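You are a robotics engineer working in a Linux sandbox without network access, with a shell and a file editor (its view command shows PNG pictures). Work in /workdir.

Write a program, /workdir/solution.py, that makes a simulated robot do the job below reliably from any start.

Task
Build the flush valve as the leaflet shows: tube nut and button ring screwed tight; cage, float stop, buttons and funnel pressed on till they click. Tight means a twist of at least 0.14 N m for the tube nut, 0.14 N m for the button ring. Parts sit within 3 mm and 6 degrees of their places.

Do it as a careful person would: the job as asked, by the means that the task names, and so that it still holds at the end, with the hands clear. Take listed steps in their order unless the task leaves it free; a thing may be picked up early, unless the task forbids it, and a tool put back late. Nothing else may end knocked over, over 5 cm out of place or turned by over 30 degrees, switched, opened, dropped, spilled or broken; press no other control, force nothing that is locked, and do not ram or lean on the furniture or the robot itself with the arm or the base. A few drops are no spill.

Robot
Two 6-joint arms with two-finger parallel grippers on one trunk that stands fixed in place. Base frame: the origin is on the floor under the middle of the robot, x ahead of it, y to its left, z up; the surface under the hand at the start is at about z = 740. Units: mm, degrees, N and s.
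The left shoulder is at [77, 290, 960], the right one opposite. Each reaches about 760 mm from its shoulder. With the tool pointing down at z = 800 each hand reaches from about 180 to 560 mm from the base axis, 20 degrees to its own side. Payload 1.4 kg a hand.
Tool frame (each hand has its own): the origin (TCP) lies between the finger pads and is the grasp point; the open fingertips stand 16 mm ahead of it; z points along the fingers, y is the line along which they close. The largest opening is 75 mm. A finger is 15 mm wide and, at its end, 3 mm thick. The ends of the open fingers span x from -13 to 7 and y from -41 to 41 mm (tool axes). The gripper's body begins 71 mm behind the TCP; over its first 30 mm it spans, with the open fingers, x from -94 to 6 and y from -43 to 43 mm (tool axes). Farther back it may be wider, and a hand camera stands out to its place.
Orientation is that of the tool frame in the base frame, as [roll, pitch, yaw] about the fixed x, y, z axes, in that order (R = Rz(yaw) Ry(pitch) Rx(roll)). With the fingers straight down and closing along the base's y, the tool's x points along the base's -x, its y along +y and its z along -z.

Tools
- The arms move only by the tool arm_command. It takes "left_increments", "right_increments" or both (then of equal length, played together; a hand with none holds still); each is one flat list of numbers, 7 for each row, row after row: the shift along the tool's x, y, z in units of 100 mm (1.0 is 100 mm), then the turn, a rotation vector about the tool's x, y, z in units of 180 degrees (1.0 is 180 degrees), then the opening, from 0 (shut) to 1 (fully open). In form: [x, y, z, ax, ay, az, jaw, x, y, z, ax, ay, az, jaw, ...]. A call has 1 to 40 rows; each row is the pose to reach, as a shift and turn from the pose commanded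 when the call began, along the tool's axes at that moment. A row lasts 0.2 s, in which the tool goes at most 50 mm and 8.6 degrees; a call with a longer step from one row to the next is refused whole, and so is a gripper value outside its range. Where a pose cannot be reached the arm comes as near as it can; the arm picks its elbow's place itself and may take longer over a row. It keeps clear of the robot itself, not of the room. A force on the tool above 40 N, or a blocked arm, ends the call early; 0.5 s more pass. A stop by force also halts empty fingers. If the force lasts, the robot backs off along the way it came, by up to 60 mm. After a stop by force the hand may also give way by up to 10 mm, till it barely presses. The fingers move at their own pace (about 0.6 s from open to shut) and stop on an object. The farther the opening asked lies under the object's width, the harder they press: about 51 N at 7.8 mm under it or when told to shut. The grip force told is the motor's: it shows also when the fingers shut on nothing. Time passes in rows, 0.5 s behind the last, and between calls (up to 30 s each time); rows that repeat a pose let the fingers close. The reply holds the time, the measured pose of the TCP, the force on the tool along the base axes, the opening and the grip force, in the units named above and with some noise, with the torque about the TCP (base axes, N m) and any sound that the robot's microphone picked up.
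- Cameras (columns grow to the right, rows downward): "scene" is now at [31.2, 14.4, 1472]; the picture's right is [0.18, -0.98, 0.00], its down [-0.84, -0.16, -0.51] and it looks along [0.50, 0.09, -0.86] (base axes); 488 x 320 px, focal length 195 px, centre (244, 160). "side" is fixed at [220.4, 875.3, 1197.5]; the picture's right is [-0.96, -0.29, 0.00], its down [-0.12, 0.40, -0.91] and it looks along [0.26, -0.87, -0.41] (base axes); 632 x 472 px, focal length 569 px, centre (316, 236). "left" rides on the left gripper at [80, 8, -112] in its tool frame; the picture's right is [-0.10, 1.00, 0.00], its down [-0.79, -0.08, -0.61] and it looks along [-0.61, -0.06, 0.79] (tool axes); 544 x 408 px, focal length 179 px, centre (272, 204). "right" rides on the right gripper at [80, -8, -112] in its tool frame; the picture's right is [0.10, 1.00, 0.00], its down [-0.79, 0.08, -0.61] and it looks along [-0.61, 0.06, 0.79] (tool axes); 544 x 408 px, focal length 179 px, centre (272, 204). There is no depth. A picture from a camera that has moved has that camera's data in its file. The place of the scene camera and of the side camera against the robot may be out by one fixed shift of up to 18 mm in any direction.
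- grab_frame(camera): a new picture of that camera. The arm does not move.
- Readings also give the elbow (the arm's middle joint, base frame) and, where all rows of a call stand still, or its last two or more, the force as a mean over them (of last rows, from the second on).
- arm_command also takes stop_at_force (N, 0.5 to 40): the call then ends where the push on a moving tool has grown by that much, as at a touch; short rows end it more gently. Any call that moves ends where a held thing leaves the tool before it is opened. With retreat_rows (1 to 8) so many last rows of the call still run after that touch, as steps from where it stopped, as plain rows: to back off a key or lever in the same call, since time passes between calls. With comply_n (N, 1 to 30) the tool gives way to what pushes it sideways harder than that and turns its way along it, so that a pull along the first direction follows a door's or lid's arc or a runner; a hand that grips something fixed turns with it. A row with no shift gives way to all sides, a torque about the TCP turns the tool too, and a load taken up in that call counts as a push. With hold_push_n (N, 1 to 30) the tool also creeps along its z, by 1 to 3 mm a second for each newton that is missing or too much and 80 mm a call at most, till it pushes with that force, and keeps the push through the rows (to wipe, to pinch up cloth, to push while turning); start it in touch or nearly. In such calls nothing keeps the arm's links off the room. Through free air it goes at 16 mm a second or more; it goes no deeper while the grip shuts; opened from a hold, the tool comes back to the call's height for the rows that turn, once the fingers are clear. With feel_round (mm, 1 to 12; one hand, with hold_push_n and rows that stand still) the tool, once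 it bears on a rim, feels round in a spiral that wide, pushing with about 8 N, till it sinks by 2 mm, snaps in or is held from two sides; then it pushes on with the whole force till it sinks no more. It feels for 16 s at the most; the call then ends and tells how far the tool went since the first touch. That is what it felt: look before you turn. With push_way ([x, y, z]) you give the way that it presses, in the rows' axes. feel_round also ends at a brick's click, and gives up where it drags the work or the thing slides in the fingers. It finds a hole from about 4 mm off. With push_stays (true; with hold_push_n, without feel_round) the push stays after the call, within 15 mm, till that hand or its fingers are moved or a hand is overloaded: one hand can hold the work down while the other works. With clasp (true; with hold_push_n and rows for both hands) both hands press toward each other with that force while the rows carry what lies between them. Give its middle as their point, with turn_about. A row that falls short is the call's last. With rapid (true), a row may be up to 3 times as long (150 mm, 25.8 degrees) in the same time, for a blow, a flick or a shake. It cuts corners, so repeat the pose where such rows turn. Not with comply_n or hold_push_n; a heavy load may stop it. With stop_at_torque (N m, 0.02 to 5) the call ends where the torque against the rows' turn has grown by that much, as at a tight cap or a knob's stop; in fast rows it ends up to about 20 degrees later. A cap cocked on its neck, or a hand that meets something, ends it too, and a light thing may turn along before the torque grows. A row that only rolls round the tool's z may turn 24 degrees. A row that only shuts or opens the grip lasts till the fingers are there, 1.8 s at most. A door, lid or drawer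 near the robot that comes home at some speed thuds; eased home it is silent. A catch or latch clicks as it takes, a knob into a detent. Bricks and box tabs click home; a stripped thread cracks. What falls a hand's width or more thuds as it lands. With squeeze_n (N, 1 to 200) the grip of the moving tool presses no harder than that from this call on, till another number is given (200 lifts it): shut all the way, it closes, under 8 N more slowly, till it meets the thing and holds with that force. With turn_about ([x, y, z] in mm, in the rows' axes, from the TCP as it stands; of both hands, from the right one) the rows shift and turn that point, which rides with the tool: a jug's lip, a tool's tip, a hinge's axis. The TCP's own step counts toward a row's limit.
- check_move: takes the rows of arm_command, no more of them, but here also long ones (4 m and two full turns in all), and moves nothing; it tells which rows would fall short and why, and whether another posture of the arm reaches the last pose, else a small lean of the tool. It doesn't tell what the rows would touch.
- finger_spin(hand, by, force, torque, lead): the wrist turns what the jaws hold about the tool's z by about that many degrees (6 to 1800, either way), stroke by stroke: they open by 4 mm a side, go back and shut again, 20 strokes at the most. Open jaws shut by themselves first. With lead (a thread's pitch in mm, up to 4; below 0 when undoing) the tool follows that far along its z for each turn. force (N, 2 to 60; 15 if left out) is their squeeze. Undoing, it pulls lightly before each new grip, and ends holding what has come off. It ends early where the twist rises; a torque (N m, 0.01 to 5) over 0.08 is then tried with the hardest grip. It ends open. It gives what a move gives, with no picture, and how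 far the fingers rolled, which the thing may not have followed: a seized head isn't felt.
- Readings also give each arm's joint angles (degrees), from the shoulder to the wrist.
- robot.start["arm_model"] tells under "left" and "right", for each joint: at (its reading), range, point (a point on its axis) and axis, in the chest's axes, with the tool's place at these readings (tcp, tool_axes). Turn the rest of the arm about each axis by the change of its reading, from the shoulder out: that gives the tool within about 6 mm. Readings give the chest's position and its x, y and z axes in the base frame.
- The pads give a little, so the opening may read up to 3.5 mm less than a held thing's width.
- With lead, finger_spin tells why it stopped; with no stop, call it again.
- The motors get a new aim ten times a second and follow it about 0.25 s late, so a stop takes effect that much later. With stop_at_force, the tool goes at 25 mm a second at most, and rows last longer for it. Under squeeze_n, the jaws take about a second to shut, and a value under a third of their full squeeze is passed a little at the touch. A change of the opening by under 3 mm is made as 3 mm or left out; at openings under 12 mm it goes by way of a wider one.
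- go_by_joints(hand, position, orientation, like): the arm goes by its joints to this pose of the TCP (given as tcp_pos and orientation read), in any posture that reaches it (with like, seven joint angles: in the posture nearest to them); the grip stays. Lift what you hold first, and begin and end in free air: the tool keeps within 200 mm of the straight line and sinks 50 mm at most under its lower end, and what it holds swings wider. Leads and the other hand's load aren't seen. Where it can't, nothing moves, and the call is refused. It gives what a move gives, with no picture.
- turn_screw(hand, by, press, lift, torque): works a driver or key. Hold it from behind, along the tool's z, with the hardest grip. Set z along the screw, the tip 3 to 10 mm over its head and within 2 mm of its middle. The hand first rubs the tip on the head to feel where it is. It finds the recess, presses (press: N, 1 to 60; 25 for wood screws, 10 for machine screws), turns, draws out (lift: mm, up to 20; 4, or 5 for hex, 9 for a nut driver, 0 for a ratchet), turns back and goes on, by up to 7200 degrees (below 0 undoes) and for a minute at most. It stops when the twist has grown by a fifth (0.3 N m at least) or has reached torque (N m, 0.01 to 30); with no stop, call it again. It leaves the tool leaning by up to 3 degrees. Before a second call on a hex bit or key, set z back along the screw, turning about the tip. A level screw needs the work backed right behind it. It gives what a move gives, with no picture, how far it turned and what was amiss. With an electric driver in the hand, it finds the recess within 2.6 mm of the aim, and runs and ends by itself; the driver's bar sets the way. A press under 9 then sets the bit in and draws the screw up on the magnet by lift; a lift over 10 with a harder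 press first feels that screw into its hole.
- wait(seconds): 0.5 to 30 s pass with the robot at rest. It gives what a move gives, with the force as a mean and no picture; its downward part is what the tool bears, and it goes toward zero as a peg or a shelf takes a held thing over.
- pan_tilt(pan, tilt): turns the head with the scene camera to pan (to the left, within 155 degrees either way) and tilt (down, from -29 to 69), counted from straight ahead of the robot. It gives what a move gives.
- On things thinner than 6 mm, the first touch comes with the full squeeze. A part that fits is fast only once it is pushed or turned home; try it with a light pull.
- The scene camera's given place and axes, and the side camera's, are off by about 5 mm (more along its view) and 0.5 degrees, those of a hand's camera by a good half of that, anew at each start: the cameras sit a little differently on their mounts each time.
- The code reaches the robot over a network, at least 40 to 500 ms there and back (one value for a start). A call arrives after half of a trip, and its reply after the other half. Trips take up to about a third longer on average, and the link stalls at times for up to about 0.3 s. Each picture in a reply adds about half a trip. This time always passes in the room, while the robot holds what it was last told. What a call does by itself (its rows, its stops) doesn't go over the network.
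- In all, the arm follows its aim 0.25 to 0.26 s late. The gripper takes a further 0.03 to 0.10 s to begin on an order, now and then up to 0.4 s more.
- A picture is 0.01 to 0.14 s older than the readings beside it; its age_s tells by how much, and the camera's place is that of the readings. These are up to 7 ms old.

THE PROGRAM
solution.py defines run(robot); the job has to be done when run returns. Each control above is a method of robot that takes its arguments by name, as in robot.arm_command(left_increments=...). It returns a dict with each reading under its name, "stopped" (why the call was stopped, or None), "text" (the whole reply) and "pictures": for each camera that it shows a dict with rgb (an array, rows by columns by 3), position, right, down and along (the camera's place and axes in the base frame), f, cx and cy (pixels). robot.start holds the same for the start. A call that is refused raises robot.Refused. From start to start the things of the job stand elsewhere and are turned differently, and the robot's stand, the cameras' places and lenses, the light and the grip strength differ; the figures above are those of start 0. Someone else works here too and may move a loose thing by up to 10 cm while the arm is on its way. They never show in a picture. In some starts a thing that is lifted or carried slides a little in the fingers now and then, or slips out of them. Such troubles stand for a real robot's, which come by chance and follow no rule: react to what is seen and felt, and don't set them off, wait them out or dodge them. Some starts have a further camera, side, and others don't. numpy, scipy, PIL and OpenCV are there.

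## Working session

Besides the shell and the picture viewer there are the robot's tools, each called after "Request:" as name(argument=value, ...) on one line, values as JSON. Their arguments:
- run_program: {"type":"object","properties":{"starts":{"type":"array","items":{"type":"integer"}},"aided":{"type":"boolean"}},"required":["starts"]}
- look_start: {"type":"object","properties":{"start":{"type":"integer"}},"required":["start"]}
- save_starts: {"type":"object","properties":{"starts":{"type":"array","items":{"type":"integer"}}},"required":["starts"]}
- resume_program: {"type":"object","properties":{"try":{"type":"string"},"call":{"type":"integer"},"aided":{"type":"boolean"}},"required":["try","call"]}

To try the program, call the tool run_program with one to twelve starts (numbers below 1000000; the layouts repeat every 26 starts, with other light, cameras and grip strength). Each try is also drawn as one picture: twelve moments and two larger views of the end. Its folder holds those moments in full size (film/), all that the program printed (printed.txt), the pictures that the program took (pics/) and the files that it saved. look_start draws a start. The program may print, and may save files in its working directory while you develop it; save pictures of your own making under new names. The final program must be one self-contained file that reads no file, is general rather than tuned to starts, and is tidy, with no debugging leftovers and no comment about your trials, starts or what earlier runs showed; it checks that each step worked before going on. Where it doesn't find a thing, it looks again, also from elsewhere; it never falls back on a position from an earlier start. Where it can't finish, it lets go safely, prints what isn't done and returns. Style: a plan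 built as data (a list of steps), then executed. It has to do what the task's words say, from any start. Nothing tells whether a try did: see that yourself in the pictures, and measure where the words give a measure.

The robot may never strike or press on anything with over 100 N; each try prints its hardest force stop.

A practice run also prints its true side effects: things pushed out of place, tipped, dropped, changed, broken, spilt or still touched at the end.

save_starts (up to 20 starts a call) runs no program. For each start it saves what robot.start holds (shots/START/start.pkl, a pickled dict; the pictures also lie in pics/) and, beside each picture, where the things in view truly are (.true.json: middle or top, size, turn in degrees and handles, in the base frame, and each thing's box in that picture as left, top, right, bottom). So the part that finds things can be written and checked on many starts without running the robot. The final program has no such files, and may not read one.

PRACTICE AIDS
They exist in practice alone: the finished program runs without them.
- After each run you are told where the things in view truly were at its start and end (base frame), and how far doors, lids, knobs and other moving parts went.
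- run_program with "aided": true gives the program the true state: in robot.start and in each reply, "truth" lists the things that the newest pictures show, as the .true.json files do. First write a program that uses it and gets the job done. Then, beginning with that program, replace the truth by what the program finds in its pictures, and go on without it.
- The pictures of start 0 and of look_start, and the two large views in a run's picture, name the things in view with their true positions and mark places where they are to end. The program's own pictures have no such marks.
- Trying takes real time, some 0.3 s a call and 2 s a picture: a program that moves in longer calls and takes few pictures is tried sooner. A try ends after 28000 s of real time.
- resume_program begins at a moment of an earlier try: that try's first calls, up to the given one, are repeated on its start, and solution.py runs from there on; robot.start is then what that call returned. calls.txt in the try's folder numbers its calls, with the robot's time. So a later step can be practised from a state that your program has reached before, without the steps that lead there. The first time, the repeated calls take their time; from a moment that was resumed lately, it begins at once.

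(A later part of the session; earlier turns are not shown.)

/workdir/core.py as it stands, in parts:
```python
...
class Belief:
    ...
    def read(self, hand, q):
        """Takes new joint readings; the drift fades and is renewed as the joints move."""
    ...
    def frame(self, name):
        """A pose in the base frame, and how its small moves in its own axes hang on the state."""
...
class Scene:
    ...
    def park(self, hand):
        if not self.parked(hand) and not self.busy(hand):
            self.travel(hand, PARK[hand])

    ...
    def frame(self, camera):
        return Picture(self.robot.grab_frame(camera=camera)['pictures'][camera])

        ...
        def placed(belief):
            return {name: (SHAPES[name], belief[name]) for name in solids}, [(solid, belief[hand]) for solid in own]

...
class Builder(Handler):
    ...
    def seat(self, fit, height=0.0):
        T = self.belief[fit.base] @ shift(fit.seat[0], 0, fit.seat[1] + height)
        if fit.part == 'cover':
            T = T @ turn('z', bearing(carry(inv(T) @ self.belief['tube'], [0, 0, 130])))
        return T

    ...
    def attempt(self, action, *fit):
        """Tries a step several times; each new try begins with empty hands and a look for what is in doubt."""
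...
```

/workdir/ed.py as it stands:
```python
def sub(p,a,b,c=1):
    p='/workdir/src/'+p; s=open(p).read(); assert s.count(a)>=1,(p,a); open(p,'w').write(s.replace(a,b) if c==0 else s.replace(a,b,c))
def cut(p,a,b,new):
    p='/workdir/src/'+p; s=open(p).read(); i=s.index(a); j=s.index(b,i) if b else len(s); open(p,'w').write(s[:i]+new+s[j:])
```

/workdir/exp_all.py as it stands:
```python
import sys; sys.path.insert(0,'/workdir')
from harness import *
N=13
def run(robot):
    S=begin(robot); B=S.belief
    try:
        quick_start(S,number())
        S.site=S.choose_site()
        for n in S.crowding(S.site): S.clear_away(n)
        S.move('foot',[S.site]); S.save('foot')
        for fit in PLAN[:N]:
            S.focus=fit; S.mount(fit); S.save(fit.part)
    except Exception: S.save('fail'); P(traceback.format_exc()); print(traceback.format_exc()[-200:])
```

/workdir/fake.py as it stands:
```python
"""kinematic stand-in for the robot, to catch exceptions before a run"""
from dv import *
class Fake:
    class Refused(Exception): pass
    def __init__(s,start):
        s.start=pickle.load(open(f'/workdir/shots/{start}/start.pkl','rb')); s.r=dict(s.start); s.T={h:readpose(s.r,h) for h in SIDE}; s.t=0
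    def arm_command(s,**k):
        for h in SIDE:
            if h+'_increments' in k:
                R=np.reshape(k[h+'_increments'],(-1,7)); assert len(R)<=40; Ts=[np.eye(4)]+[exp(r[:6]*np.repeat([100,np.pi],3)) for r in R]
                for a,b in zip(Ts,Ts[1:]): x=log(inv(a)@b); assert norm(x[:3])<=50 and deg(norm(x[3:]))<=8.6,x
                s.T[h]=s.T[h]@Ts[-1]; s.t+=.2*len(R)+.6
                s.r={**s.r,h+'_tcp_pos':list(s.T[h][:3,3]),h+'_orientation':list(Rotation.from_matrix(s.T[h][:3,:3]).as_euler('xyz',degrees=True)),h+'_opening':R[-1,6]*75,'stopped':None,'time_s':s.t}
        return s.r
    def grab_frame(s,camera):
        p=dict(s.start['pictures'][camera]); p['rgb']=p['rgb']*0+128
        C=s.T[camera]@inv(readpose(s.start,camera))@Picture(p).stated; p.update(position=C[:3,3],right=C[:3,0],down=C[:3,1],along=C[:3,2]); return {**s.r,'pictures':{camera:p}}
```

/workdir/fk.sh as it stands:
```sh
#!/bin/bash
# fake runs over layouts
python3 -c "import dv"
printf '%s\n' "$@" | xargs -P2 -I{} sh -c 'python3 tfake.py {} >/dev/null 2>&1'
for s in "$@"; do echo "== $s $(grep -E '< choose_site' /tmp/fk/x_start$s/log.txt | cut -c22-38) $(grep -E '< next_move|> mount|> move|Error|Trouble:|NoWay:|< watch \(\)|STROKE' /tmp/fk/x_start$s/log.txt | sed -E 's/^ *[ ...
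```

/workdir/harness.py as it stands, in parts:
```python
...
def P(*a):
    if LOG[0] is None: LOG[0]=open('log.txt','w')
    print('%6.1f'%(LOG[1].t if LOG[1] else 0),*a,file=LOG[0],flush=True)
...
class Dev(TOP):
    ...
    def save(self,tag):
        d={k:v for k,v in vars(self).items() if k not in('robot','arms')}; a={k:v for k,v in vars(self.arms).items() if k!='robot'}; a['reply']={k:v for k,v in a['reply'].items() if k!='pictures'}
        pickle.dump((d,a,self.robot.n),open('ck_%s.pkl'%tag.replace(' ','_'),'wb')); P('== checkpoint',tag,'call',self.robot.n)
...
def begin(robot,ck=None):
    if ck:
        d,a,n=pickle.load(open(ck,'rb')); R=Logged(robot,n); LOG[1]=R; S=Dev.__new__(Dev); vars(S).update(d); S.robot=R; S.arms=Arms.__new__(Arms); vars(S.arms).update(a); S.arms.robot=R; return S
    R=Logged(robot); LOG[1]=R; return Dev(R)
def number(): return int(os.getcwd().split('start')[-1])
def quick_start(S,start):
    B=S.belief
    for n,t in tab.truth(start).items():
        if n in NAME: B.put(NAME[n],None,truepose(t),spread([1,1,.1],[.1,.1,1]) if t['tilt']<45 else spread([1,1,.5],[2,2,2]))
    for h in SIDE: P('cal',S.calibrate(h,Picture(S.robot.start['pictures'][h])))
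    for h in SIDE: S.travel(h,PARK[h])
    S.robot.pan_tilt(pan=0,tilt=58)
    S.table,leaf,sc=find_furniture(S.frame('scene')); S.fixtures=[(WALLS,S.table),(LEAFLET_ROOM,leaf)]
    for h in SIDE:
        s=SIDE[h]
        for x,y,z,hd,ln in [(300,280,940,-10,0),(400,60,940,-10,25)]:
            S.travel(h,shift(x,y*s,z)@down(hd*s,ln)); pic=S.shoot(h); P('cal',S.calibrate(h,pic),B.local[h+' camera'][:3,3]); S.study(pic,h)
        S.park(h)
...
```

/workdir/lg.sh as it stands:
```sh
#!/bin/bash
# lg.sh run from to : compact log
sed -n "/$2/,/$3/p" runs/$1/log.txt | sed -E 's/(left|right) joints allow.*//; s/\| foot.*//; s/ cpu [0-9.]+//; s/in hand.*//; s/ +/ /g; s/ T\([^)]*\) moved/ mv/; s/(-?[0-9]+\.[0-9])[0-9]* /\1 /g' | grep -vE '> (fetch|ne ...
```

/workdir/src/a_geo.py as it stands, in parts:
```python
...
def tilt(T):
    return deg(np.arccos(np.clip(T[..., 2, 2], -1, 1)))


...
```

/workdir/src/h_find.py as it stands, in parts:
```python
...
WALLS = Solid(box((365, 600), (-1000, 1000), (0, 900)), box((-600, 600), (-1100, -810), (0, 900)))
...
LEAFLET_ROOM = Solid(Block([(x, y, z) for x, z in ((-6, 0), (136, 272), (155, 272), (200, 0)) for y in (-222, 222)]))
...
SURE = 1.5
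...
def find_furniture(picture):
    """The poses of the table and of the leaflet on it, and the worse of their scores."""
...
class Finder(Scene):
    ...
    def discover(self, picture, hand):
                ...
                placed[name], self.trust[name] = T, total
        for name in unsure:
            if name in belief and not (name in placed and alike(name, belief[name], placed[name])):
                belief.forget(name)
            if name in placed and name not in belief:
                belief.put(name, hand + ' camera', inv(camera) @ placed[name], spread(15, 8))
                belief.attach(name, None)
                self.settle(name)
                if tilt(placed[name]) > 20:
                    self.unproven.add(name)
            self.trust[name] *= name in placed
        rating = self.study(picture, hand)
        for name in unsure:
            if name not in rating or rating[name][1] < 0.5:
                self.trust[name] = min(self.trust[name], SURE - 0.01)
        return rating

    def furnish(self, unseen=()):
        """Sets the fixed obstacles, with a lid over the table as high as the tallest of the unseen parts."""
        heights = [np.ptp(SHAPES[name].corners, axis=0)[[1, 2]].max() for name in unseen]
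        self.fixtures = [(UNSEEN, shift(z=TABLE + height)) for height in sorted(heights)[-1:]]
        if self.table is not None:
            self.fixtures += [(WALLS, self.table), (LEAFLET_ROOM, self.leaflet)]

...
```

View /workdir/v/a.png

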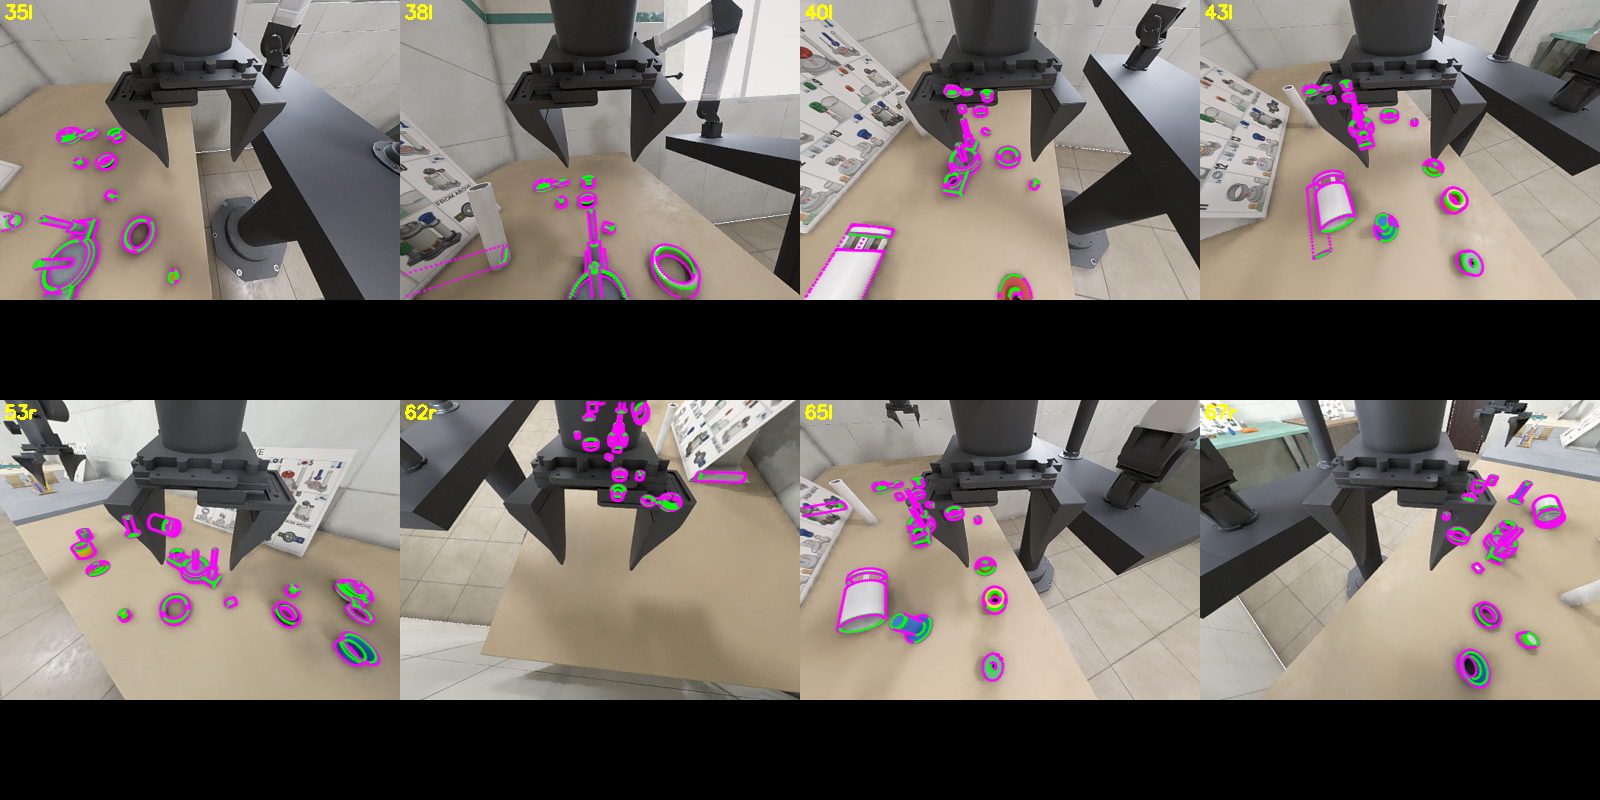

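```bash
cd /workdir
python3 - <<'E'
from ed import *
s=open('harness.py').read()
s=s.replace("S.table,leaf,sc=find_furniture(S.frame('scene')); S.fixtures=[(WALLS,S.table),(LEAFLET_ROOM,leaf)]","S.table,S.leaflet,sc=find_furniture(S.frame('scene')); S.furnish()\n    for n in SHAPES: S.trust[n]=SURE+.9")
open('harness.py','w').write(s)
open('exp_all.py','w').write('''import sys; sys.path.insert(0,'/workdir')
from harness import *
N=13
def run(robot):
    S=begin(robot); B=S.belief
    try:
        quick_start(S,number()%26)
        S.attempt(S.prepare); S.save('foot')
        for fit in PLAN[:N]:
            S.focus=fit; S.attempt(S.mount,fit); S.save(fit.part)
        for h in SIDE: S.park(h)
    except Exception: S.save('fail'); P(traceback.format_exc()); print(traceback.format_exc()[-200:])
''')
sub('src/h_find.py',"""                if tilt(placed[name]) > 20:
                    self.unproven.add(name)
""","""                self.unproven = self.unproven - {name} | ({name} if tilt(placed[name]) > 20 else set())
""")
E
cp exp_all.py solution.py; cat tfake.py; time ./fk.sh 24 11
```

```text
import sys,os
os.makedirs('/tmp/fk/x_start'+sys.argv[1],exist_ok=True); os.chdir('/tmp/fk/x_start'+sys.argv[1]); sys.path.insert(0,'/workdir')
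from harness import *
from fake import Fake
import harness,solution
st=int(sys.argv[1])
class F(Fake):
    def pan_tilt(s,**k): return s.r
    def wait(s,**k): return s.r
    def grab_frame(s,camera):
        if camera=='scene':
            if not glob.glob('/workdir/runs/00[89]_start%d/shots.pkl'%st): return {**s.r,'pictures':s.start['pictures']}
            return {**s.r,'pictures':{'scene':[x for x in pickle.load(open(glob.glob('/workdir/runs/00[89]_start%d/shots.pkl'%st)[0],'rb')) if x['cam']=='scene'][0]}}
        return super().grab_frame(camera)
    def arm_command(s,**k):
        r=super().arm_command(**k)
        for h in SIDE:
            if h+'_increments' in k and r[h+'_opening']<.1: r[h+'_opening']=W[0]
        return r
W=[0]
old=Dev.close_on
def co(self,hand,name,grasp,*a): W[0]=grasp.width-1; return old(self,hand,name,grasp,*a)
Dev.close_on=co
def study(self,*a): return {n:(None,.9) for n in self.parts()}
Dev.study=study
Dev.sees=lambda *a: True
Dev.press=lambda *a: True
def scr(self,fit): P("STROKE",*[short(v) if k<2 else (v[0],v[-1]) for k,v in enumerate(self.stroke(fit))]); self.belief.local[fit.part][2,3]=fit.seat[1]
if len(sys.argv)<3: Dev.screw=scr
solution.N=13; solution.run(F(st))
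== 24 T(325,-45,740;yaw |seal  l0T KeyError: 'left' 
== 11 T(325,45,740;yaw  |ring float l0T KeyError: 'left' Traceback (most recent call last):
  File "<stdin>", line 18, in <module>
  File "/workdir/ed.py", line 2, in sub
    p='/workdir/src/'+p; s=open(p).read(); assert s.count(a)>=1,(p,a); open(p,'w').write(s.replace(a,b) if c==0 else s.replace(a,b,c))
                           ~~~~^^^
FileNotFoundError: [Errno 2] No such file or directory: '/workdir/src/src/h_find.py'

real	0m4.859s
user	0m8.795s
sys	0m0.229s
```

```bash
cd /workdir && python3 - <<'E'
from ed import *
sub('h_find.py',"""                if tilt(placed[name]) > 20:
                    self.unproven.add(name)
""","""                self.unproven = self.unproven - {name} | ({name} if tilt(placed[name]) > 20 else set())
""")
s=open('tfake.py').read()
s=s.replace("Dev.press=lambda *a: True","Dev.press=lambda s,h,f: s.fast.add(f.part)\nDev.look=lambda *a: {}")
s=s.replace("self.belief.local[fit.part][2,3]=fit.seat[1]","self.belief.local[fit.part][2,3]=fit.seat[1]; self.fast.add(fit.part)")
open('tfake.py','w').write(s)
E
tail -22 /tmp/fk/x_start24/log.txt | cut -c1-200
```

```text
    t=time.process_time(); P('>',n,*map(short,a)); r=f(self,*a,**k)
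                                                     ~^^^^^^^^^^^^^
  File "/workdir/core.py", line 1833, in pick
    self.check_held(hand)
    ~~~~~~~~~~~~~~~^^^^^^
  File "/workdir/core.py", line 1841, in check_held
    self.look(viewer, (name, spread([4, 0.2, 4], [0.5, 6, 1]), grasp.pads), *doubts)
    ~~~~~~~~~^^^^^^^^^^^^^^^^^^^^^^^^^^^^^^^^^^^^^^^^^^^^^^^^^^^^^^^^^^^^^^^^^^^^^^^
  File "/workdir/core.py", line 1524, in look
    if self.loose(name) and edges.seen > 0.8 and edges.size > 15:
       ~~~~~~~~~~^^^^^^
  File "/workdir/core.py", line 1488, in loose
    return name not in self.belief or self.family(name) == [name] and not self.root(name)
                                      ~~~~~~~~~~~^^^^^^
  File "/workdir/core.py", line 1676, in family
    return [other for other in self.parts() if self.doubt(other)[0] == self.doubt(name)[0]]
                                               ~~~~~~~~~~^^^^^^^
  File "/workdir/core.py", line 1514, in doubt
    while self.belief.parent[name]:
          ~~~~~~~~~~~~~~~~~~^^^^^^
KeyError: 'left'
```

```bash
cd /workdir && python3 - <<'E'
from ed import *
sub('h_find.py',"        while self.belief.parent[name]:\n","        while self.belief.parent[name] in SHAPES:\n")
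E
time ./fk.sh 24 11 7 25
```

```text
== 24 T(325,-45,740;yaw |seal  l0T |button ring r0T |foot  l5T |tube r25 |nut r-30 STROKE right G(h9.5 l-25) ((30.0), (-90.0)) |seal r-15 |piston l0 |ring float l35 |cage l-50T r10 |side float l-15 |float stop l10 |cover r10 |button ring r5 STROKE right G(h9.5 l5) ((150.0), (0.0)) |small button r90T l-40 |large button l10 |funnel r5 
== 11 T(325,45,740;yaw  |ring float l0T |large button r0T |foot  l0T |tube r15 |nut r10T l-30 STROKE left G(h9.5 l-25) ((90.0), (-30.0)) |seal l-15 |piston l5 |ring float l10 NW |cage l-45T l10 |side float r-10 |float stop l5 |cover r15 |button ring r10 STROKE left G(h9.5 l5) ((0.0), (-150.0)) |small button r90T l-40 |large button l10 |funnel r20 
== 7 T(280,30,740;yaw  |nut  l0T |foot  l10T |tube r25 |nut l-30 STROKE left G(h9.5 l-35) ((90.0), (-15.0)) |seal l-15 |piston r-5 |ring float l10 NW |cage l75T r0 |side float l0 NW |float stop l5 |cover r10 |button ring r0 STROKE left G(h9.5 l5) ((0.0), (-150.0)) |small button l90T r-40 |large button l5 |funnel r15 
== 25 T(325,-45,740;yaw |ring float l0T |cover  r0T |button ring r0T |foot  r35T r0T |tube r20 |nut r20T r-30 STROKE right G(h9.5 l-25) ((30.0), (-90.0)) |seal l25 NW |piston l0 |ring float r10 NW |cage l65T r10 |side float l-15 |float stop l10 |cover r5 |button ring r5 STROKE right G(h9.5 l5) ((150.0), (0.0)) |small button r90T l-40 |large button r15 |funnel r5 
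real	1m40.078s
user	3m12.972s
sys	0m0.476s
```

Request:
run_program(starts=[24,11,7,25], aided=true)

```text
start 24: the program ran to its end; ended at 1582 s after 984 calls; force stops 1, the hardest at 40 N; side effects: valve nut is still touched; picture: runs/022_start24/film.png
truly, at the start (base frame, mm): valve foot middle [460.0, 34.0, 790.0], turned 83.0 degrees; valve seal middle [354.0, -2.0, 747.0], turned 45.0 degrees; valve piston middle [257.0, 457.0, 774.0], turned -146.0 degrees; ring float middle [532.0, 188.0, 755.0], turned -92.0 degrees; overflow tube middle [544.0, -76.0, 807.0], turned -115.0 degrees; side float middle [472.0, 286.0, 754.0], turned 115.0 degrees; valve cover middle [494.0, -355.0, 755.0], turned -48.0 degrees; tube nut middle [345.0, 128.0, 747.0], turned -126.0 degrees; valve cage middle [377.0, 256.0, 768.0], turned -134.0 degrees; float stop middle [459.0, 378.0, 748.0], turned 166.0 degrees; button ring middle [333.0, -154.0, 747.0], turned 53.0 degrees; large flush button middle [443.0, 168.0, 749.0], turned -139.0 degrees; small flush button middle [362.0, -235.0, 747.0], turned 129.0 degrees; overflow funnel middle [431.0, -215.0, 753.0], turned -64.0 degrees; leaflet middle [760.0, 157.0, 873.0], turned -94.0 degrees
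truly, at the end (base frame, mm): valve foot middle [294.0, -527.0, 868.0], turned -111.0 degrees; valve seal middle [275.0, 121.0, 747.0], turned -1.0 degrees; valve piston middle [257.0, 457.0, 774.0], turned -146.0 degrees; ring float middle [532.0, 188.0, 755.0], turned -92.0 degrees; overflow tube middle [248.0, -571.0, 880.0], turned -75.0 degrees; side float middle [489.0, 303.0, 754.0], turned 113.0 degrees; valve cover middle [465.0, -461.0, 755.0], turned -43.0 degrees; tube nut middle [288.0, -581.0, 849.0], turned -164.0 degrees; valve cage middle [424.0, 305.0, 769.0], turned 45.0 degrees; float stop middle [459.0, 378.0, 748.0], turned 166.0 degrees; button ring middle [366.0, -361.0, 747.0], turned 1.0 degrees; large flush button middle [443.0, 168.0, 749.0], turned -139.0 degrees; small flush button middle [362.0, -235.0, 747.0], turned 129.0 degrees; overflow funnel middle [428.0, -223.0, 753.0], turned -60.0 degrees; leaflet middle [760.0, 157.0, 873.0], turned -94.0 degrees
810 Trouble: the seal is not where it was
958 Trouble: the seal does not go on
1150 Trouble: cannot find: side float
1322 Trouble: cannot find: side float
1473 Trouble: cannot find: side float
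1582 Trouble: stopped in row 8 (right hand): the force on the tool passed its limit at 40 N (the readings are from after the stop); the commanded pose is now the measured one
map(short,a)); r=f(self,*a,**k)
                                                     ~^^^^^^^^^^^^^
  File "/workdir/core.py", line 2240, in attempt
    raise Trouble('gave up')
core.Trouble: gave up

start 11: the program ran to its end; ended at 851 s after 652 calls; force stops 0; side effects: none; picture: runs/022_start11/film.png
truly, at the start (base frame, mm): valve foot middle [483.0, 98.0, 790.0], turned -61.0 degrees; valve seal middle [441.0, 230.0, 747.0], turned -165.0 degrees; valve piston middle [335.0, 334.0, 774.0], turned -110.0 degrees; ring float middle [362.0, 147.0, 755.0], turned -112.0 degrees; overflow tube middle [416.0, -125.0, 807.0], turned -56.0 degrees; side float middle [472.0, -75.0, 754.0], turned 96.0 degrees; valve cover middle [380.0, -240.0, 755.0], turned 3.0 degrees; tube nut middle [532.0, -139.0, 747.0], turned 163.0 degrees; valve cage middle [464.0, 340.0, 768.0], turned -30.0 degrees; float stop middle [382.0, 412.0, 748.0], turned 102.0 degrees; button ring middle [286.0, -320.0, 747.0], turned 6.0 degrees; large flush button middle [322.0, 26.0, 749.0], turned 77.0 degrees; small flush button middle [542.0, -337.0, 747.0], turned -118.0 degrees; overflow funnel middle [603.0, -291.0, 753.0], turned 114.0 degrees
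truly, at the end (base frame, mm): valve foot middle [405.0, 210.0, 774.0], turned 68.0 degrees; valve seal middle [430.0, 285.0, 747.0], turned -154.0 degrees; valve piston middle [335.0, 334.0, 774.0], turned -110.0 degrees; ring float middle [352.0, 479.0, 755.0], turned 0.0 degrees; overflow tube middle [391.0, 272.0, 758.0], turned -113.0 degrees; side float middle [472.0, -75.0, 754.0], turned 96.0 degrees; valve cover middle [380.0, -240.0, 755.0], turned 3.0 degrees; tube nut middle [442.0, 253.0, 763.0], turned -112.0 degrees; valve cage middle [463.0, 377.0, 769.0], turned -35.0 degrees; float stop middle [382.0, 412.0, 748.0], turned 102.0 degrees; button ring middle [286.0, -320.0, 747.0], turned 6.0 degrees; large flush button middle [290.0, -135.0, 749.0], turned 5.0 degrees; small flush button middle [542.0, -337.0, 747.0], turned -118.0 degrees; overflow funnel middle [603.0, -291.0, 753.0], turned 114.0 degrees; leaflet middle [717.0, 145.0, 873.0], turned -97.0 degrees
143 Trouble: the tube sits too high
164 Trouble: the tube sits too high
660 Trouble: stopped in row 18 (left hand): the held thing left the tool; the commanded pose is now the measured one
664 Trouble: the left hand does not get round the seal
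681 Trouble: the left hand does not get round the seal
696 Trouble: the left hand does not get round the seal
706 Trouble: the seal is not where it was
851 Trouble: cannot find: seal
map(short,a)); r=f(self,*a,**k)
                                                     ~^^^^^^^^^^^^^
  File "/workdir/core.py", line 2240, in attempt
    raise Trouble('gave up')
core.Trouble: gave up

start 7: the program ran to its end; ended at 1634 s after 1230 calls; force stops 0; side effects: none; picture: runs/022_start7/film.png
truly, at the start (base frame, mm): valve foot middle [547.0, 212.0, 790.0], turned -87.0 degrees; valve seal middle [368.0, 428.0, 747.0], turned 46.0 degrees; valve piston middle [472.0, -50.0, 774.0], turned 109.0 degrees; ring float middle [266.0, 348.0, 755.0], turned -66.0 degrees; overflow tube middle [564.0, -81.0, 807.0], turned -106.0 degrees; side float middle [386.0, -30.0, 754.0], turned -110.0 degrees; valve cover middle [403.0, -309.0, 755.0], turned 43.0 degrees; tube nut middle [318.0, 103.0, 747.0], turned 63.0 degrees; valve cage middle [422.0, 246.0, 768.0], turned 56.0 degrees; float stop middle [470.0, 107.0, 748.0], turned -67.0 degrees; button ring middle [285.0, -293.0, 747.0], turned 39.0 degrees; large flush button middle [364.0, 30.0, 749.0], turned 32.0 degrees; small flush button middle [299.0, -80.0, 747.0], turned 171.0 degrees; overflow funnel middle [391.0, -128.0, 753.0], turned -86.0 degrees
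truly, at the end (base frame, mm): valve foot middle [240.0, 32.0, 790.0], turned -171.0 degrees; valve seal middle [249.0, 34.0, 763.0], turned -162.0 degrees; valve piston middle [249.0, 33.0, 804.0], turned -116.0 degrees; ring float middle [249.0, 33.0, 789.0], turned -100.0 degrees; overflow tube middle [185.0, 24.0, 823.0], turned 79.0 degrees; side float middle [298.0, 42.0, 804.0], turned 25.0 degrees; valve cover middle [223.0, 30.0, 864.0], turned -170.0 degrees; tube nut middle [186.0, 23.0, 772.0], turned 159.0 degrees; valve cage middle [249.0, 34.0, 806.0], turned 113.0 degrees; float stop middle [298.0, 42.0, 837.0], turned -51.0 degrees; button ring middle [249.0, 34.0, 870.0], turned 176.0 degrees; large flush button middle [364.0, 30.0, 749.0], turned 32.0 degrees; small flush button middle [299.0, -80.0, 747.0], turned 171.0 degrees; overflow funnel middle [391.0, -128.0, 753.0], turned -86.0 degrees
58 Trouble: the foot is not where it was
1503 Trouble: the left hand does not get round the button ring
1518 Trouble: the button ring is not where it was
1590 Trouble: the right hand does not get round the button ring
1603 Trouble: the button ring is not where it was
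1616 Trouble: the button ring is not where it was
1631 Trouble: the button ring is not where it was
map(short,a)); r=f(self,*a,**k)
                                                     ~^^^^^^^^^^^^^
  File "/workdir/core.py", line 2240, in attempt
    raise Trouble('gave up')
core.Trouble: gave up

start 25: the program ran to its end; ended at 2048 s after 1243 calls; force stops 0; side effects: none; picture: runs/022_start25/film.png
truly, at the start (base frame, mm): valve foot middle [599.0, -11.0, 790.0], turned 89.0 degrees; valve seal middle [434.0, 299.0, 747.0], turned -153.0 degrees; valve piston middle [389.0, 517.0, 774.0], turned -38.0 degrees; ring float middle [329.0, 19.0, 755.0], turned -179.0 degrees; overflow tube middle [568.0, -173.0, 807.0], turned -72.0 degrees; side float middle [545.0, 192.0, 754.0], turned -127.0 degrees; valve cover middle [436.0, 16.0, 755.0], turned 61.0 degrees; tube nut middle [333.0, 169.0, 747.0], turned 129.0 degrees; valve cage middle [559.0, 405.0, 768.0], turned -171.0 degrees; float stop middle [402.0, 149.0, 748.0], turned -5.0 degrees; button ring middle [303.0, -115.0, 747.0], turned 37.0 degrees; large flush button middle [580.0, -283.0, 749.0], turned -111.0 degrees; small flush button middle [452.0, -111.0, 747.0], turned -177.0 degrees; overflow funnel middle [351.0, -208.0, 753.0], turned -77.0 degrees
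truly, at the end (base frame, mm): valve foot middle [291.0, -52.0, 790.0], turned 143.0 degrees; valve seal middle [298.0, -57.0, 763.0], turned 9.0 degrees; valve piston middle [298.0, -56.0, 804.0], turned -180.0 degrees; ring float middle [299.0, -56.0, 789.0], turned -1.0 degrees; overflow tube middle [249.0, -16.0, 823.0], turned 143.0 degrees; side float middle [338.0, -87.0, 804.0], turned 78.0 degrees; valve cover middle [278.0, -40.0, 864.0], turned 137.0 degrees; tube nut middle [247.0, -18.0, 772.0], turned -147.0 degrees; valve cage middle [298.0, -57.0, 806.0], turned -102.0 degrees; float stop middle [338.0, -87.0, 837.0], turned -131.0 degrees; button ring middle [298.0, -58.0, 870.0], turned 36.0 degrees; large flush button middle [580.0, -283.0, 749.0], turned -111.0 degrees; small flush button middle [452.0, -111.0, 747.0], turned -177.0 degrees; overflow funnel middle [351.0, -208.0, 753.0], turned -77.0 degrees
282 Trouble: the nut is not where it was
428 Trouble: the nut does not go on
1971 Trouble: the button ring is not where it was
1977 Trouble: the button ring is not where it was
1992 Trouble: the button ring is not where it was
2010 Trouble: the button ring is not where it was
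2028 Trouble: the button ring is not where it was
2044 Trouble: the button ring is not where it was
map(short,a)); r=f(self,*a,**k)
                                                     ~^^^^^^^^^^^^^
  File "/workdir/core.py", line 2240, in attempt
    raise Trouble('gave up')
core.Trouble: gave up
```

```bash
cd /workdir; grep -E '== check|PRINT' runs/022_start7/log.txt | cut -c1-80 | tr '\n' ';'; echo; ./lg.sh 022_start7 '> screw nut' '== checkpoint nut' 170 | awk '/> twist/{printf "\n%s TW: ",$1} /#[0-9]+ arm/ && tw{for(i=1;i<=NF;i++) if($i=="M") printf "%s ",$(i+3)} /> twist/{tw=1} /< twist/{tw=0; printf "%s",$4}'; echo;  ./lg.sh 022_start25 '> screw nut' '== checkpoint nut' 170 >/dev/null; for s in 25 24 11; do echo; echo == $s; sed -n '/> screw nut/,/== checkpoint nut/p' runs/022_start$s/log.txt | awk '/> twist/{printf "\n%s TW: ",$1} /#[0-9]+ arm/ && tw{for(i=1;i<=NF;i++) if($i=="M") printf "%d ",100*$(i+3)} /> twist/{tw=1} /< twist/{tw=0; printf "%s",$4}' | tail -6; done
```

```text
  58.4 PRINT Trouble: the foot is not where it was; 112.6 == checkpoint foot call 77; 169.3 == checkpoint tube call 137; 636.5 == checkpoint nut call 521; 721.0 == checkpoint seal call 610; 765.5 == checkpoint piston call 652; 805.0 == checkpoint ring float call 679; 891.2 == checkpoint cage call 749; 929.0 == checkpoint side float call 778; 987.5 == checkpoint float stop call 817;1050.0 == checkpoint cover call 861;1503.4 PRINT Trouble: the left hand does not get round the button ring;1518.2 PRINT Trouble: the button ring is not where it was;1590.1 PRINT Trouble: the right hand does not get round the button ring;1602.6 PRINT Trouble: the button ring is not where it was;1616.5 PRINT Trouble: the button ring is not where it was;1631.0 PRINT Trouble: the button ring is not where it was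;1631.0 == checkpoint fail call 1230;

255.4 TW: -0.1 0.0 0.0 0.0 0.0 0.0 0.0 0.1 0.0 0.0 0.0 0.0 0.1 0.0 False
290.2 TW: 0.0 0.0 0.0 0.0 0.0 0.0 0.0 0.0 0.0 0.0 0.0 0.0 0.0 0.0 False
326.8 TW: -0.0 0.0 0.0 0.0 0.0 0.0 0.0 0.0 0.0 0.1 0.0 0.1 0.0 0.0 False
360.9 TW: 0.0 0.0 0.0 0.0 0.0 0.0 0.0 0.0 0.0 0.0 0.0 0.0 0.0 0.0 False
398.0 TW: 0.0 0.0 0.0 0.0 0.0 0.0 0.0 0.0 0.0 0.0 0.0 0.0 0.0 0.0 False
434.7 TW: 0.0 0.0 0.0 0.0 0.0 0.0 0.0 0.0 0.0 0.0 0.0 0.0 0.0 0.0 False
472.7 TW: 0.0 0.0 0.0 0.0 0.1 0.0 0.0 0.0 0.1 0.0 0.0 0.0 0.0 0.0 False
509.1 TW: 0.0 0.0 0.0 0.0 0.0 0.1 0.0 0.0 0.0 0.0 0.0 0.0 0.0 0.1 False
544.2 TW: 0.0 0.0 0.0 0.0 0.0 0.0 0.0 0.0 0.0 0.0 0.0 0.0 0.1 0.0 False
577.8 TW: -0.0 0.0 0.0 0.0 0.0 0.0 0.0 0.0 0.0 0.0 0.0 0.0 0.0 0.0 False
617.1 TW: -0.0 0.0 0.0 0.2 0.2 0.6 -0.1 True

== 25
730.9 TW: 6 5 6 16 7 11 13 11 8 9 7 4 7 3 0 3 False
774.8 TW: -1 13 11 15 7 8 11 9 7 6 15 5 4 5 3 3 False
818.6 TW: -2 11 11 9 9 10 10 10 8 6 8 3 3 7 8 0 False
863.1 TW: 0 8 8 10 6 9 7 13 10 -1 3 3 0 7 8 1 False
907.3 TW: 0 10 12 13 9 11 8 8 8 7 4 10 12 19 31 18 False
951.5 TW: -3 74 89 -24 True
== 24
581.7 TW: -2 6 4 3 2 5 3 0 2 8 3 5 3 False
620.1 TW: -7 7 9 9 8 5 12 4 4 3 5 2 -4 False
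659.0 TW: 2 7 0 -1 8 8 3 8 1 2 4 10 -2 False
698.1 TW: 7 3 5 3 8 10 6 4 5 5 4 8 -3 False
736.3 TW: -5 7 7 6 4 6 5 7 10 16 21 39 25 False
776.6 TW: 5 48 88 -22 True
== 11
461.7 TW: 6 3 2 4 10 10 9 4 5 6 5 7 7 5 False
495.7 TW: 5 0 2 6 2 0 3 3 9 11 8 4 7 7 False
529.7 TW: -9 4 3 6 3 3 4 8 11 10 8 5 6 10 False
564.0 TW: 2 3 6 2 4 5 5 4 10 7 7 3 2 4 False
598.3 TW: 1 5 2 6 3 5 7 5 4 8 8 9 10 1 False
632.2 TW: 1 1 10 13 22 65 -14 True
```

```bash
cd /workdir && grep -c crack runs/022_*/log.txt; for s in 7 25; do echo; echo == $s; sed -n '/> screw button/,$p' runs/022_start$s/log.txt | awk '/> twist/{printf "\n%s %s TW: ",$1,ft} / button ring T/{ft=$(NF-2) $(NF-3)} /#[0-9]+ arm/ && tw{for(i=1;i<=NF;i++) if($i=="M") printf "%d ",100*$(i+3)} /> twist/{tw=1} /< twist/{tw=0; printf "%s",$4}' ; done; echo; sed -n '/> screw button/,$p' runs/022_start7/log.txt | grep -E 'look' | awk '{print $1,$3,$4,$NF=""; }' | tr '\n' ' ' | cut -c1-900
```

```text
runs/022_start11/log.txt:0
runs/022_start24/log.txt:0
runs/022_start25/log.txt:0
runs/022_start7/log.txt:0

== 7

1112.8 89T(270,31,740;yaw TW: -1 5 5 1 4 3 5 2 1 5 3 3 5 3 -2 4 5 7 1 False
1164.2 89T(271,30,740;yaw TW: -5 6 6 3 2 3 4 3 4 -2 3 0 2 6 8 2 3 1 -4 False
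1212.3 89T(270,29,740;yaw TW: 0 7 2 7 5 6 6 -2 4 2 -2 0 2 4 7 3 9 5 -5 False
1259.0 88T(269,29,740;yaw TW: 6 10 7 3 3 3 4 2 8 2 5 3 3 2 5 3 4 3 -4 False
1308.5 88T(269,30,740;yaw TW: 1 5 9 1 3 3 -1 -2 2 0 -3 4 3 8 5 4 0 3 -4 False
1356.5 87T(268,30,740;yaw TW: -9 0 4 -1 5 6 1 3 2 4 1 3 3 3 4 4 2 -1 -1 False
1409.2 86T(268,30,740;yaw TW: 0 7 6 5 6 1 0 4 5 5 6 2 4 4 9 1 4 3 0 False
1457.6 86T(267,31,740;yaw TW: 5 -1 10 12 16 25 26 28 26 24 21 28 28 28 25 26 27 28 11 False
1539.2 87T(267,34,740;yaw TW: 6 26 23 26 30 26 21 24 27 28 28 34 30 34 33 32 36 28 5 False
== 25

1527.3 -100T(319,-47,740;yaw TW: 5 0 3 3 5 3 5 2 7 7 5 8 9 6 9 8 8 7 0 False
1583.9 -100T(316,-47,740;yaw TW: -2 6 -2 3 5 2 3 7 6 5 4 11 9 10 9 7 8 9 4 False
1637.0 -100T(315,-48,740;yaw TW: -13 2 3 4 1 4 7 6 5 9 8 6 9 5 9 7 5 11 2 False
1695.8 -100T(314,-49,740;yaw TW: 2 1 10 2 7 6 4 2 6 7 5 11 7 11 8 10 8 6 2 False
1751.1 -102T(314,-51,740;yaw TW: -6 0 6 4 2 1 4 8 3 6 8 7 11 8 7 10 9 6 3 False
1806.8 -103T(315,-51,740;yaw TW: 1 1 2 6 2 9 6 3 5 5 10 6 3 3 11 9 8 9 5 False
1867.6 -105T(312,-52,740;yaw TW: 1 2 -1 0 -2 0 3 7 2 3 8 4 8 8 8 9 5 11 8 False
1921.0 -105T(313,-54,740;yaw TW: 0 3 8 16 14 18 25 23 31 20 23 19 22 22 21 26 26 28 7 False
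1105.2 l #904  1108.9 l #907  1110.6 l #909  1147.2 l #934  1153.5 l #936  1155.8 l #938  1157.9 l #940  1160.0 l #942  1161.7 l #944  1198.3 l #969  1204.8 l #971  1207.2 l #975  1209.7 l #977  1246.9 l #1002  1253.8 l #1004  1256.2 l #1006  1293.1 l #1032  1299.7 l #1034  1301.7 l #1036  1303.9 l #1038  1305.7 l #1040  1342.7 l #1065  1349.1 l #1067  1351.5 l #1069  1353.8 l #1071  1390.6 l #1096  1397.1 l #1098  1399.5 l #1100  1401.8 l #1102  1404.2 l #1104  1406.4 l #1106  1443.5 l #1131  1450.4 l #1133  1452.8 l #1135  1454.7 l #1137  1491.7 l #1162  1491.7 l #1162  1491.7 l #1162  1491.7 l #1162  1491.7 l #1162  1491.7 l #1162  1499.9 l #1164  1499.9 l #1164  1499.9 l #1164  1499.9 l #1164  1499.9 l #1164  1499.9 l #1164  1503.4 l #1166  1503.4 l #1166  1503.4 l #1166  1503.4 l #1166  1503.4 l #1166  1503.4 l #1166  1518.2 r #1171  1518.2 r #1171  1518.2 r #1171  1518.2 r #1171  1
```

View /workdir/runs/022_start7/film.png

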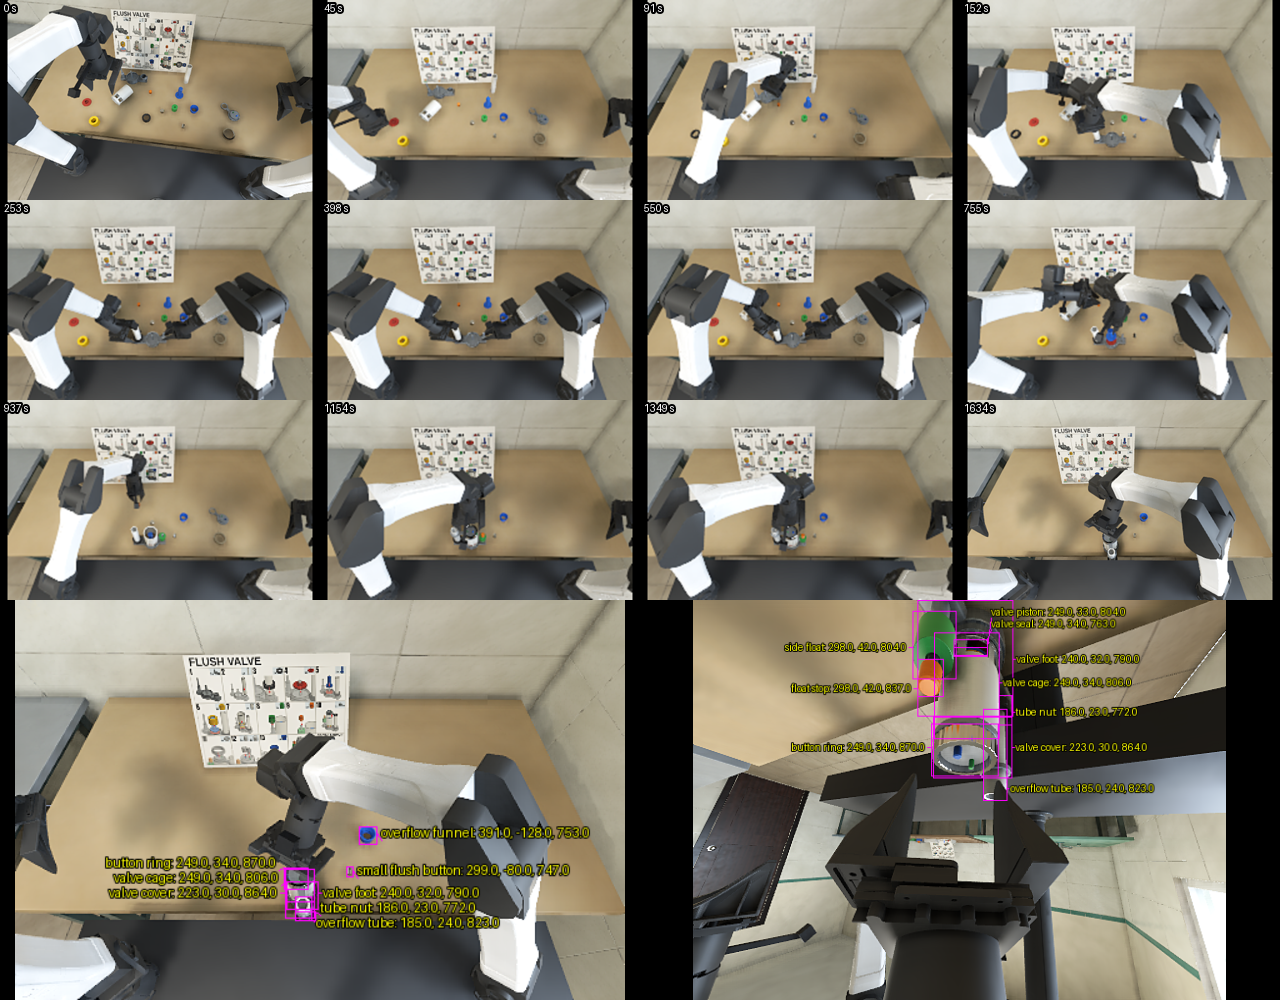

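```bash
cd /workdir
./lg.sh 022_start11 '< twist True' 'PRINT Trouble: stopped' 190 | cut -c1-190 | head -60
```

```text
 643.7 < twist True
 644.9 #507 arm l rows 3 333.8 111.4 783.8 F -1 1 0 M -0.0 0.0 -0.0 jaw 40.9 55 
 645.9 #508 arm l rows 1 {'squeeze_n': 200} 333.8 111.2 783.8 F -1 0 0 M 0.0 0.0 -0.0 jaw 49.8 0 
 647.1 #509 arm l rows 3 335.0 110.8 795.1 F 0 -0 -1 M -0.0 -0.0 -0.0 jaw 49.8 0 
 647.1 look l #511 foot:74 tube:71 nuut:72 pion:86 siat:91 :: nut mv [ 0.8 -0.9 0.1] seat off [ 0.5 -0.2 -0.03] tilt [0.8 0.5] 
 648.7 #512 arm r rows 3 323.7 -2.9 786.7 F 0 -0 1 M -0.0 0.0 0.0 jaw 14.9 55 
 649.7 #513 arm r rows 1 {'squeeze_n': 200} 323.4 -3.3 786.2 F 1 0 0 M 0.0 -0.0 0.0 jaw 24.1 0 
 651.1 #514 arm r rows 4 322.4 -4.2 819.8 F 0 -1 -1 M 0.0 0.0 0.0 jaw 24.1 0 
 651.1 look r #516 foot:65 tube:67 nuut:77 coer:78 bung:79 laon:87 :: nut mv [0.1 0.1 0. ] seat off [ 0.5 -0.1 -0.01] tilt [0.7 0. ] 
 651.1 < screw None
 651.1 < mount None
 651.1 < attempt None
 651.1 == checkpoint nut call 516
 651.1 > attempt . seal
 651.1 > free_hands seal
 651.1 > search
 651.1 > mount seal
 651.1 < next_move (left,G(h10 l-15),-75.00,None,True)
 651.1 > pick left seal G(h10 l-15) -75.00
 651.1 > seize left seal G(h10 l-15) -75.0 2.50
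 654.5 #517 arm l rows 7 332.4 112.3 926.6 F 2 1 -2 M -0.0 -0.0 -0.0 jaw 39.9 51 
 659.6 #518 arm l rows 25 416.2 194.6 842.8 F -0 0 0 M 0.0 -0.0 -0.0 jaw 30.7 0 stopped in row 18 (left hand): the held thing left the tool; the commanded pose is now the measured one 
 659.6 PRINT Trouble: stopped in row 18 (left hand): the held thing left the tool; the commanded pose is now the measured one
```

```bash
cd /workdir && ./lg.sh 022_start24 '< twist True' 'PRINT Trouble: the seal is not' 190 | cut -c1-170 | head -50
```

```text
 784.5 < twist True
 786.0 #489 arm r rows 3 315.3 -99.0 781.7 F 3 1 0 M 0.0 0.0 -0.0 jaw 40.5 59 
 787.2 #490 arm r rows 1 {'squeeze_n': 200} 315.0 -99.5 781.2 F 3 1 -1 M 0.0 0.0 -0.0 jaw 50.6 0 
 788.7 #491 arm r rows 3 314.5 -99.8 791.4 F 1 -0 -1 M 0.0 -0.0 -0.0 jaw 50.6 0 
 788.7 look r #492 foot:27 tube:0 nuut:32 seal:92 riat:94 coer:78 bung:78 smon:83 fuel:93 :: nut mv [-0. -0. -0.] seat off [-0.4 0.2 0. ] tilt [ 0.1 -1.3] 
 788.7 look r #492 foot:27 tube:0 nuut:41 seal:92 riat:94 coer:79 bung:78 smon:83 fuel:93 :: nut mv [4.6 6.3 0. ] seat off [-0.4 0.2 0.04] tilt [ 0.1 -1.3] 
 788.7 look r #492 foot:29 tube:31 seal:92 riat:94 coer:79 bung:78 smon:83 fuel:93 :: nut mv [-0. 0. 0.] seat off [-0.4 0.2 0. ] tilt [ 0.1 -1.3] 
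 788.7 look r #492 foot:0 tube:0 nuut:50 seal:91 riat:94 coer:79 bung:78 smon:84 fuel:93 :: nut mv [-27.3 7.9 -0. ] seat off [-0.4 0.2 -0. ] tilt [ 0.2 -1.3] 
 788.7 look r #492 foot:0 tube:0 nuut:44 seal:92 riat:94 coer:79 bung:78 smon:83 fuel:93 :: nut mv [27.6 2.6 -0.1] seat off [-0.4 0.2 -0.07] tilt [ 0.1 -1.3] 
 788.7 look r #492 foot:0 tube:0 nuut:22 seal:91 riat:95 coer:79 bung:78 smon:83 fuel:93 :: nut mv [-0. 0. 0.] seat off [-0.4 0.2 0. ] tilt [ 0.1 -1.3] 
 792.5 #493 arm l rows 3 325.0 5.3 783.9 F 0 0 1 M 0.0 -0.0 0.0 jaw 15.0 60 
 793.9 #494 arm l rows 1 {'squeeze_n': 200} 323.6 5.5 783.3 F 1 -0 -0 M -0.0 0.0 0.0 jaw 24.0 0 
 795.6 #495 arm l rows 4 321.3 7.0 817.0 F 0 0 -1 M -0.0 0.0 0.0 jaw 24.0 0 
 795.6 look l #497 foot:70 tube:86 nuut:82 seal:90 pion:80 cage:74 siat:84 :: nut mv [-5.7 0.8 0.4] seat off [-0.5 0. 0.42] tilt [-0.2 0.2] 
 795.6 < screw None
 795.6 < mount None
 795.6 < attempt None
 795.6 == checkpoint nut call 497
 795.6 > attempt . seal
 795.6 > free_hands seal
 795.6 > search
 795.6 > mount seal
 795.6 < next_move (right,G(h10 l-15),-30.00,None,True)
 795.6 > pick right seal G(h10 l-15) -30.00
 795.6 > seize right seal G(h10 l-15) -30.0 2.50
 795.6 > park left
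 799.2 #498 arm l rows 4 320.0 8.1 877.1 F 2 -1 -3 M -0.0 -0.1 -0.0 jaw 24.0 0 
 803.2 #499 arm l rows 15 197.9 458.2 998.7 F 1 1 1 M 0.0 -0.0 0.0 jaw 24.0 0 
 805.0 #500 arm r rows 4 316.5 -100.4 861.2 F -3 -2 -4 M 0.0 -0.0 0.0 jaw 40.5 60 
 809.7 #501 arm r rows 17 290.2 166.8 826.6 F -1 -1 7 M 0.5 -0.4 -0.0 jaw 40.5 60 
 809.7 look r #502 foot:0 tube:14 nuut:0 seal:0 pion:96 cage:40 siat:84 flop:85 coer:0 fuel:91 :: seal mv [-0. -0. -0.] 
 809.7 look r #502 foot:0 tube:0 nuut:0 seal:14 pion:97 cage:39 siat:85 flop:85 fuel:91 :: seal mv [-0. -0. 0.] 
 809.7 look r #503 foot:0 tube:22 nuut:0 seal:0 pion:95 cage:39 siat:85 flop:88 fuel:91 :: seal mv [-0. -0. 0.] 
 809.7 look r #503 foot:0 tube:22 nuut:0 seal:17 pion:95 cage:40 siat:85 flop:88 fuel:91 :: seal mv [-0. -0. 0.] 
 809.7 PRINT Trouble: the seal is not where it was
```

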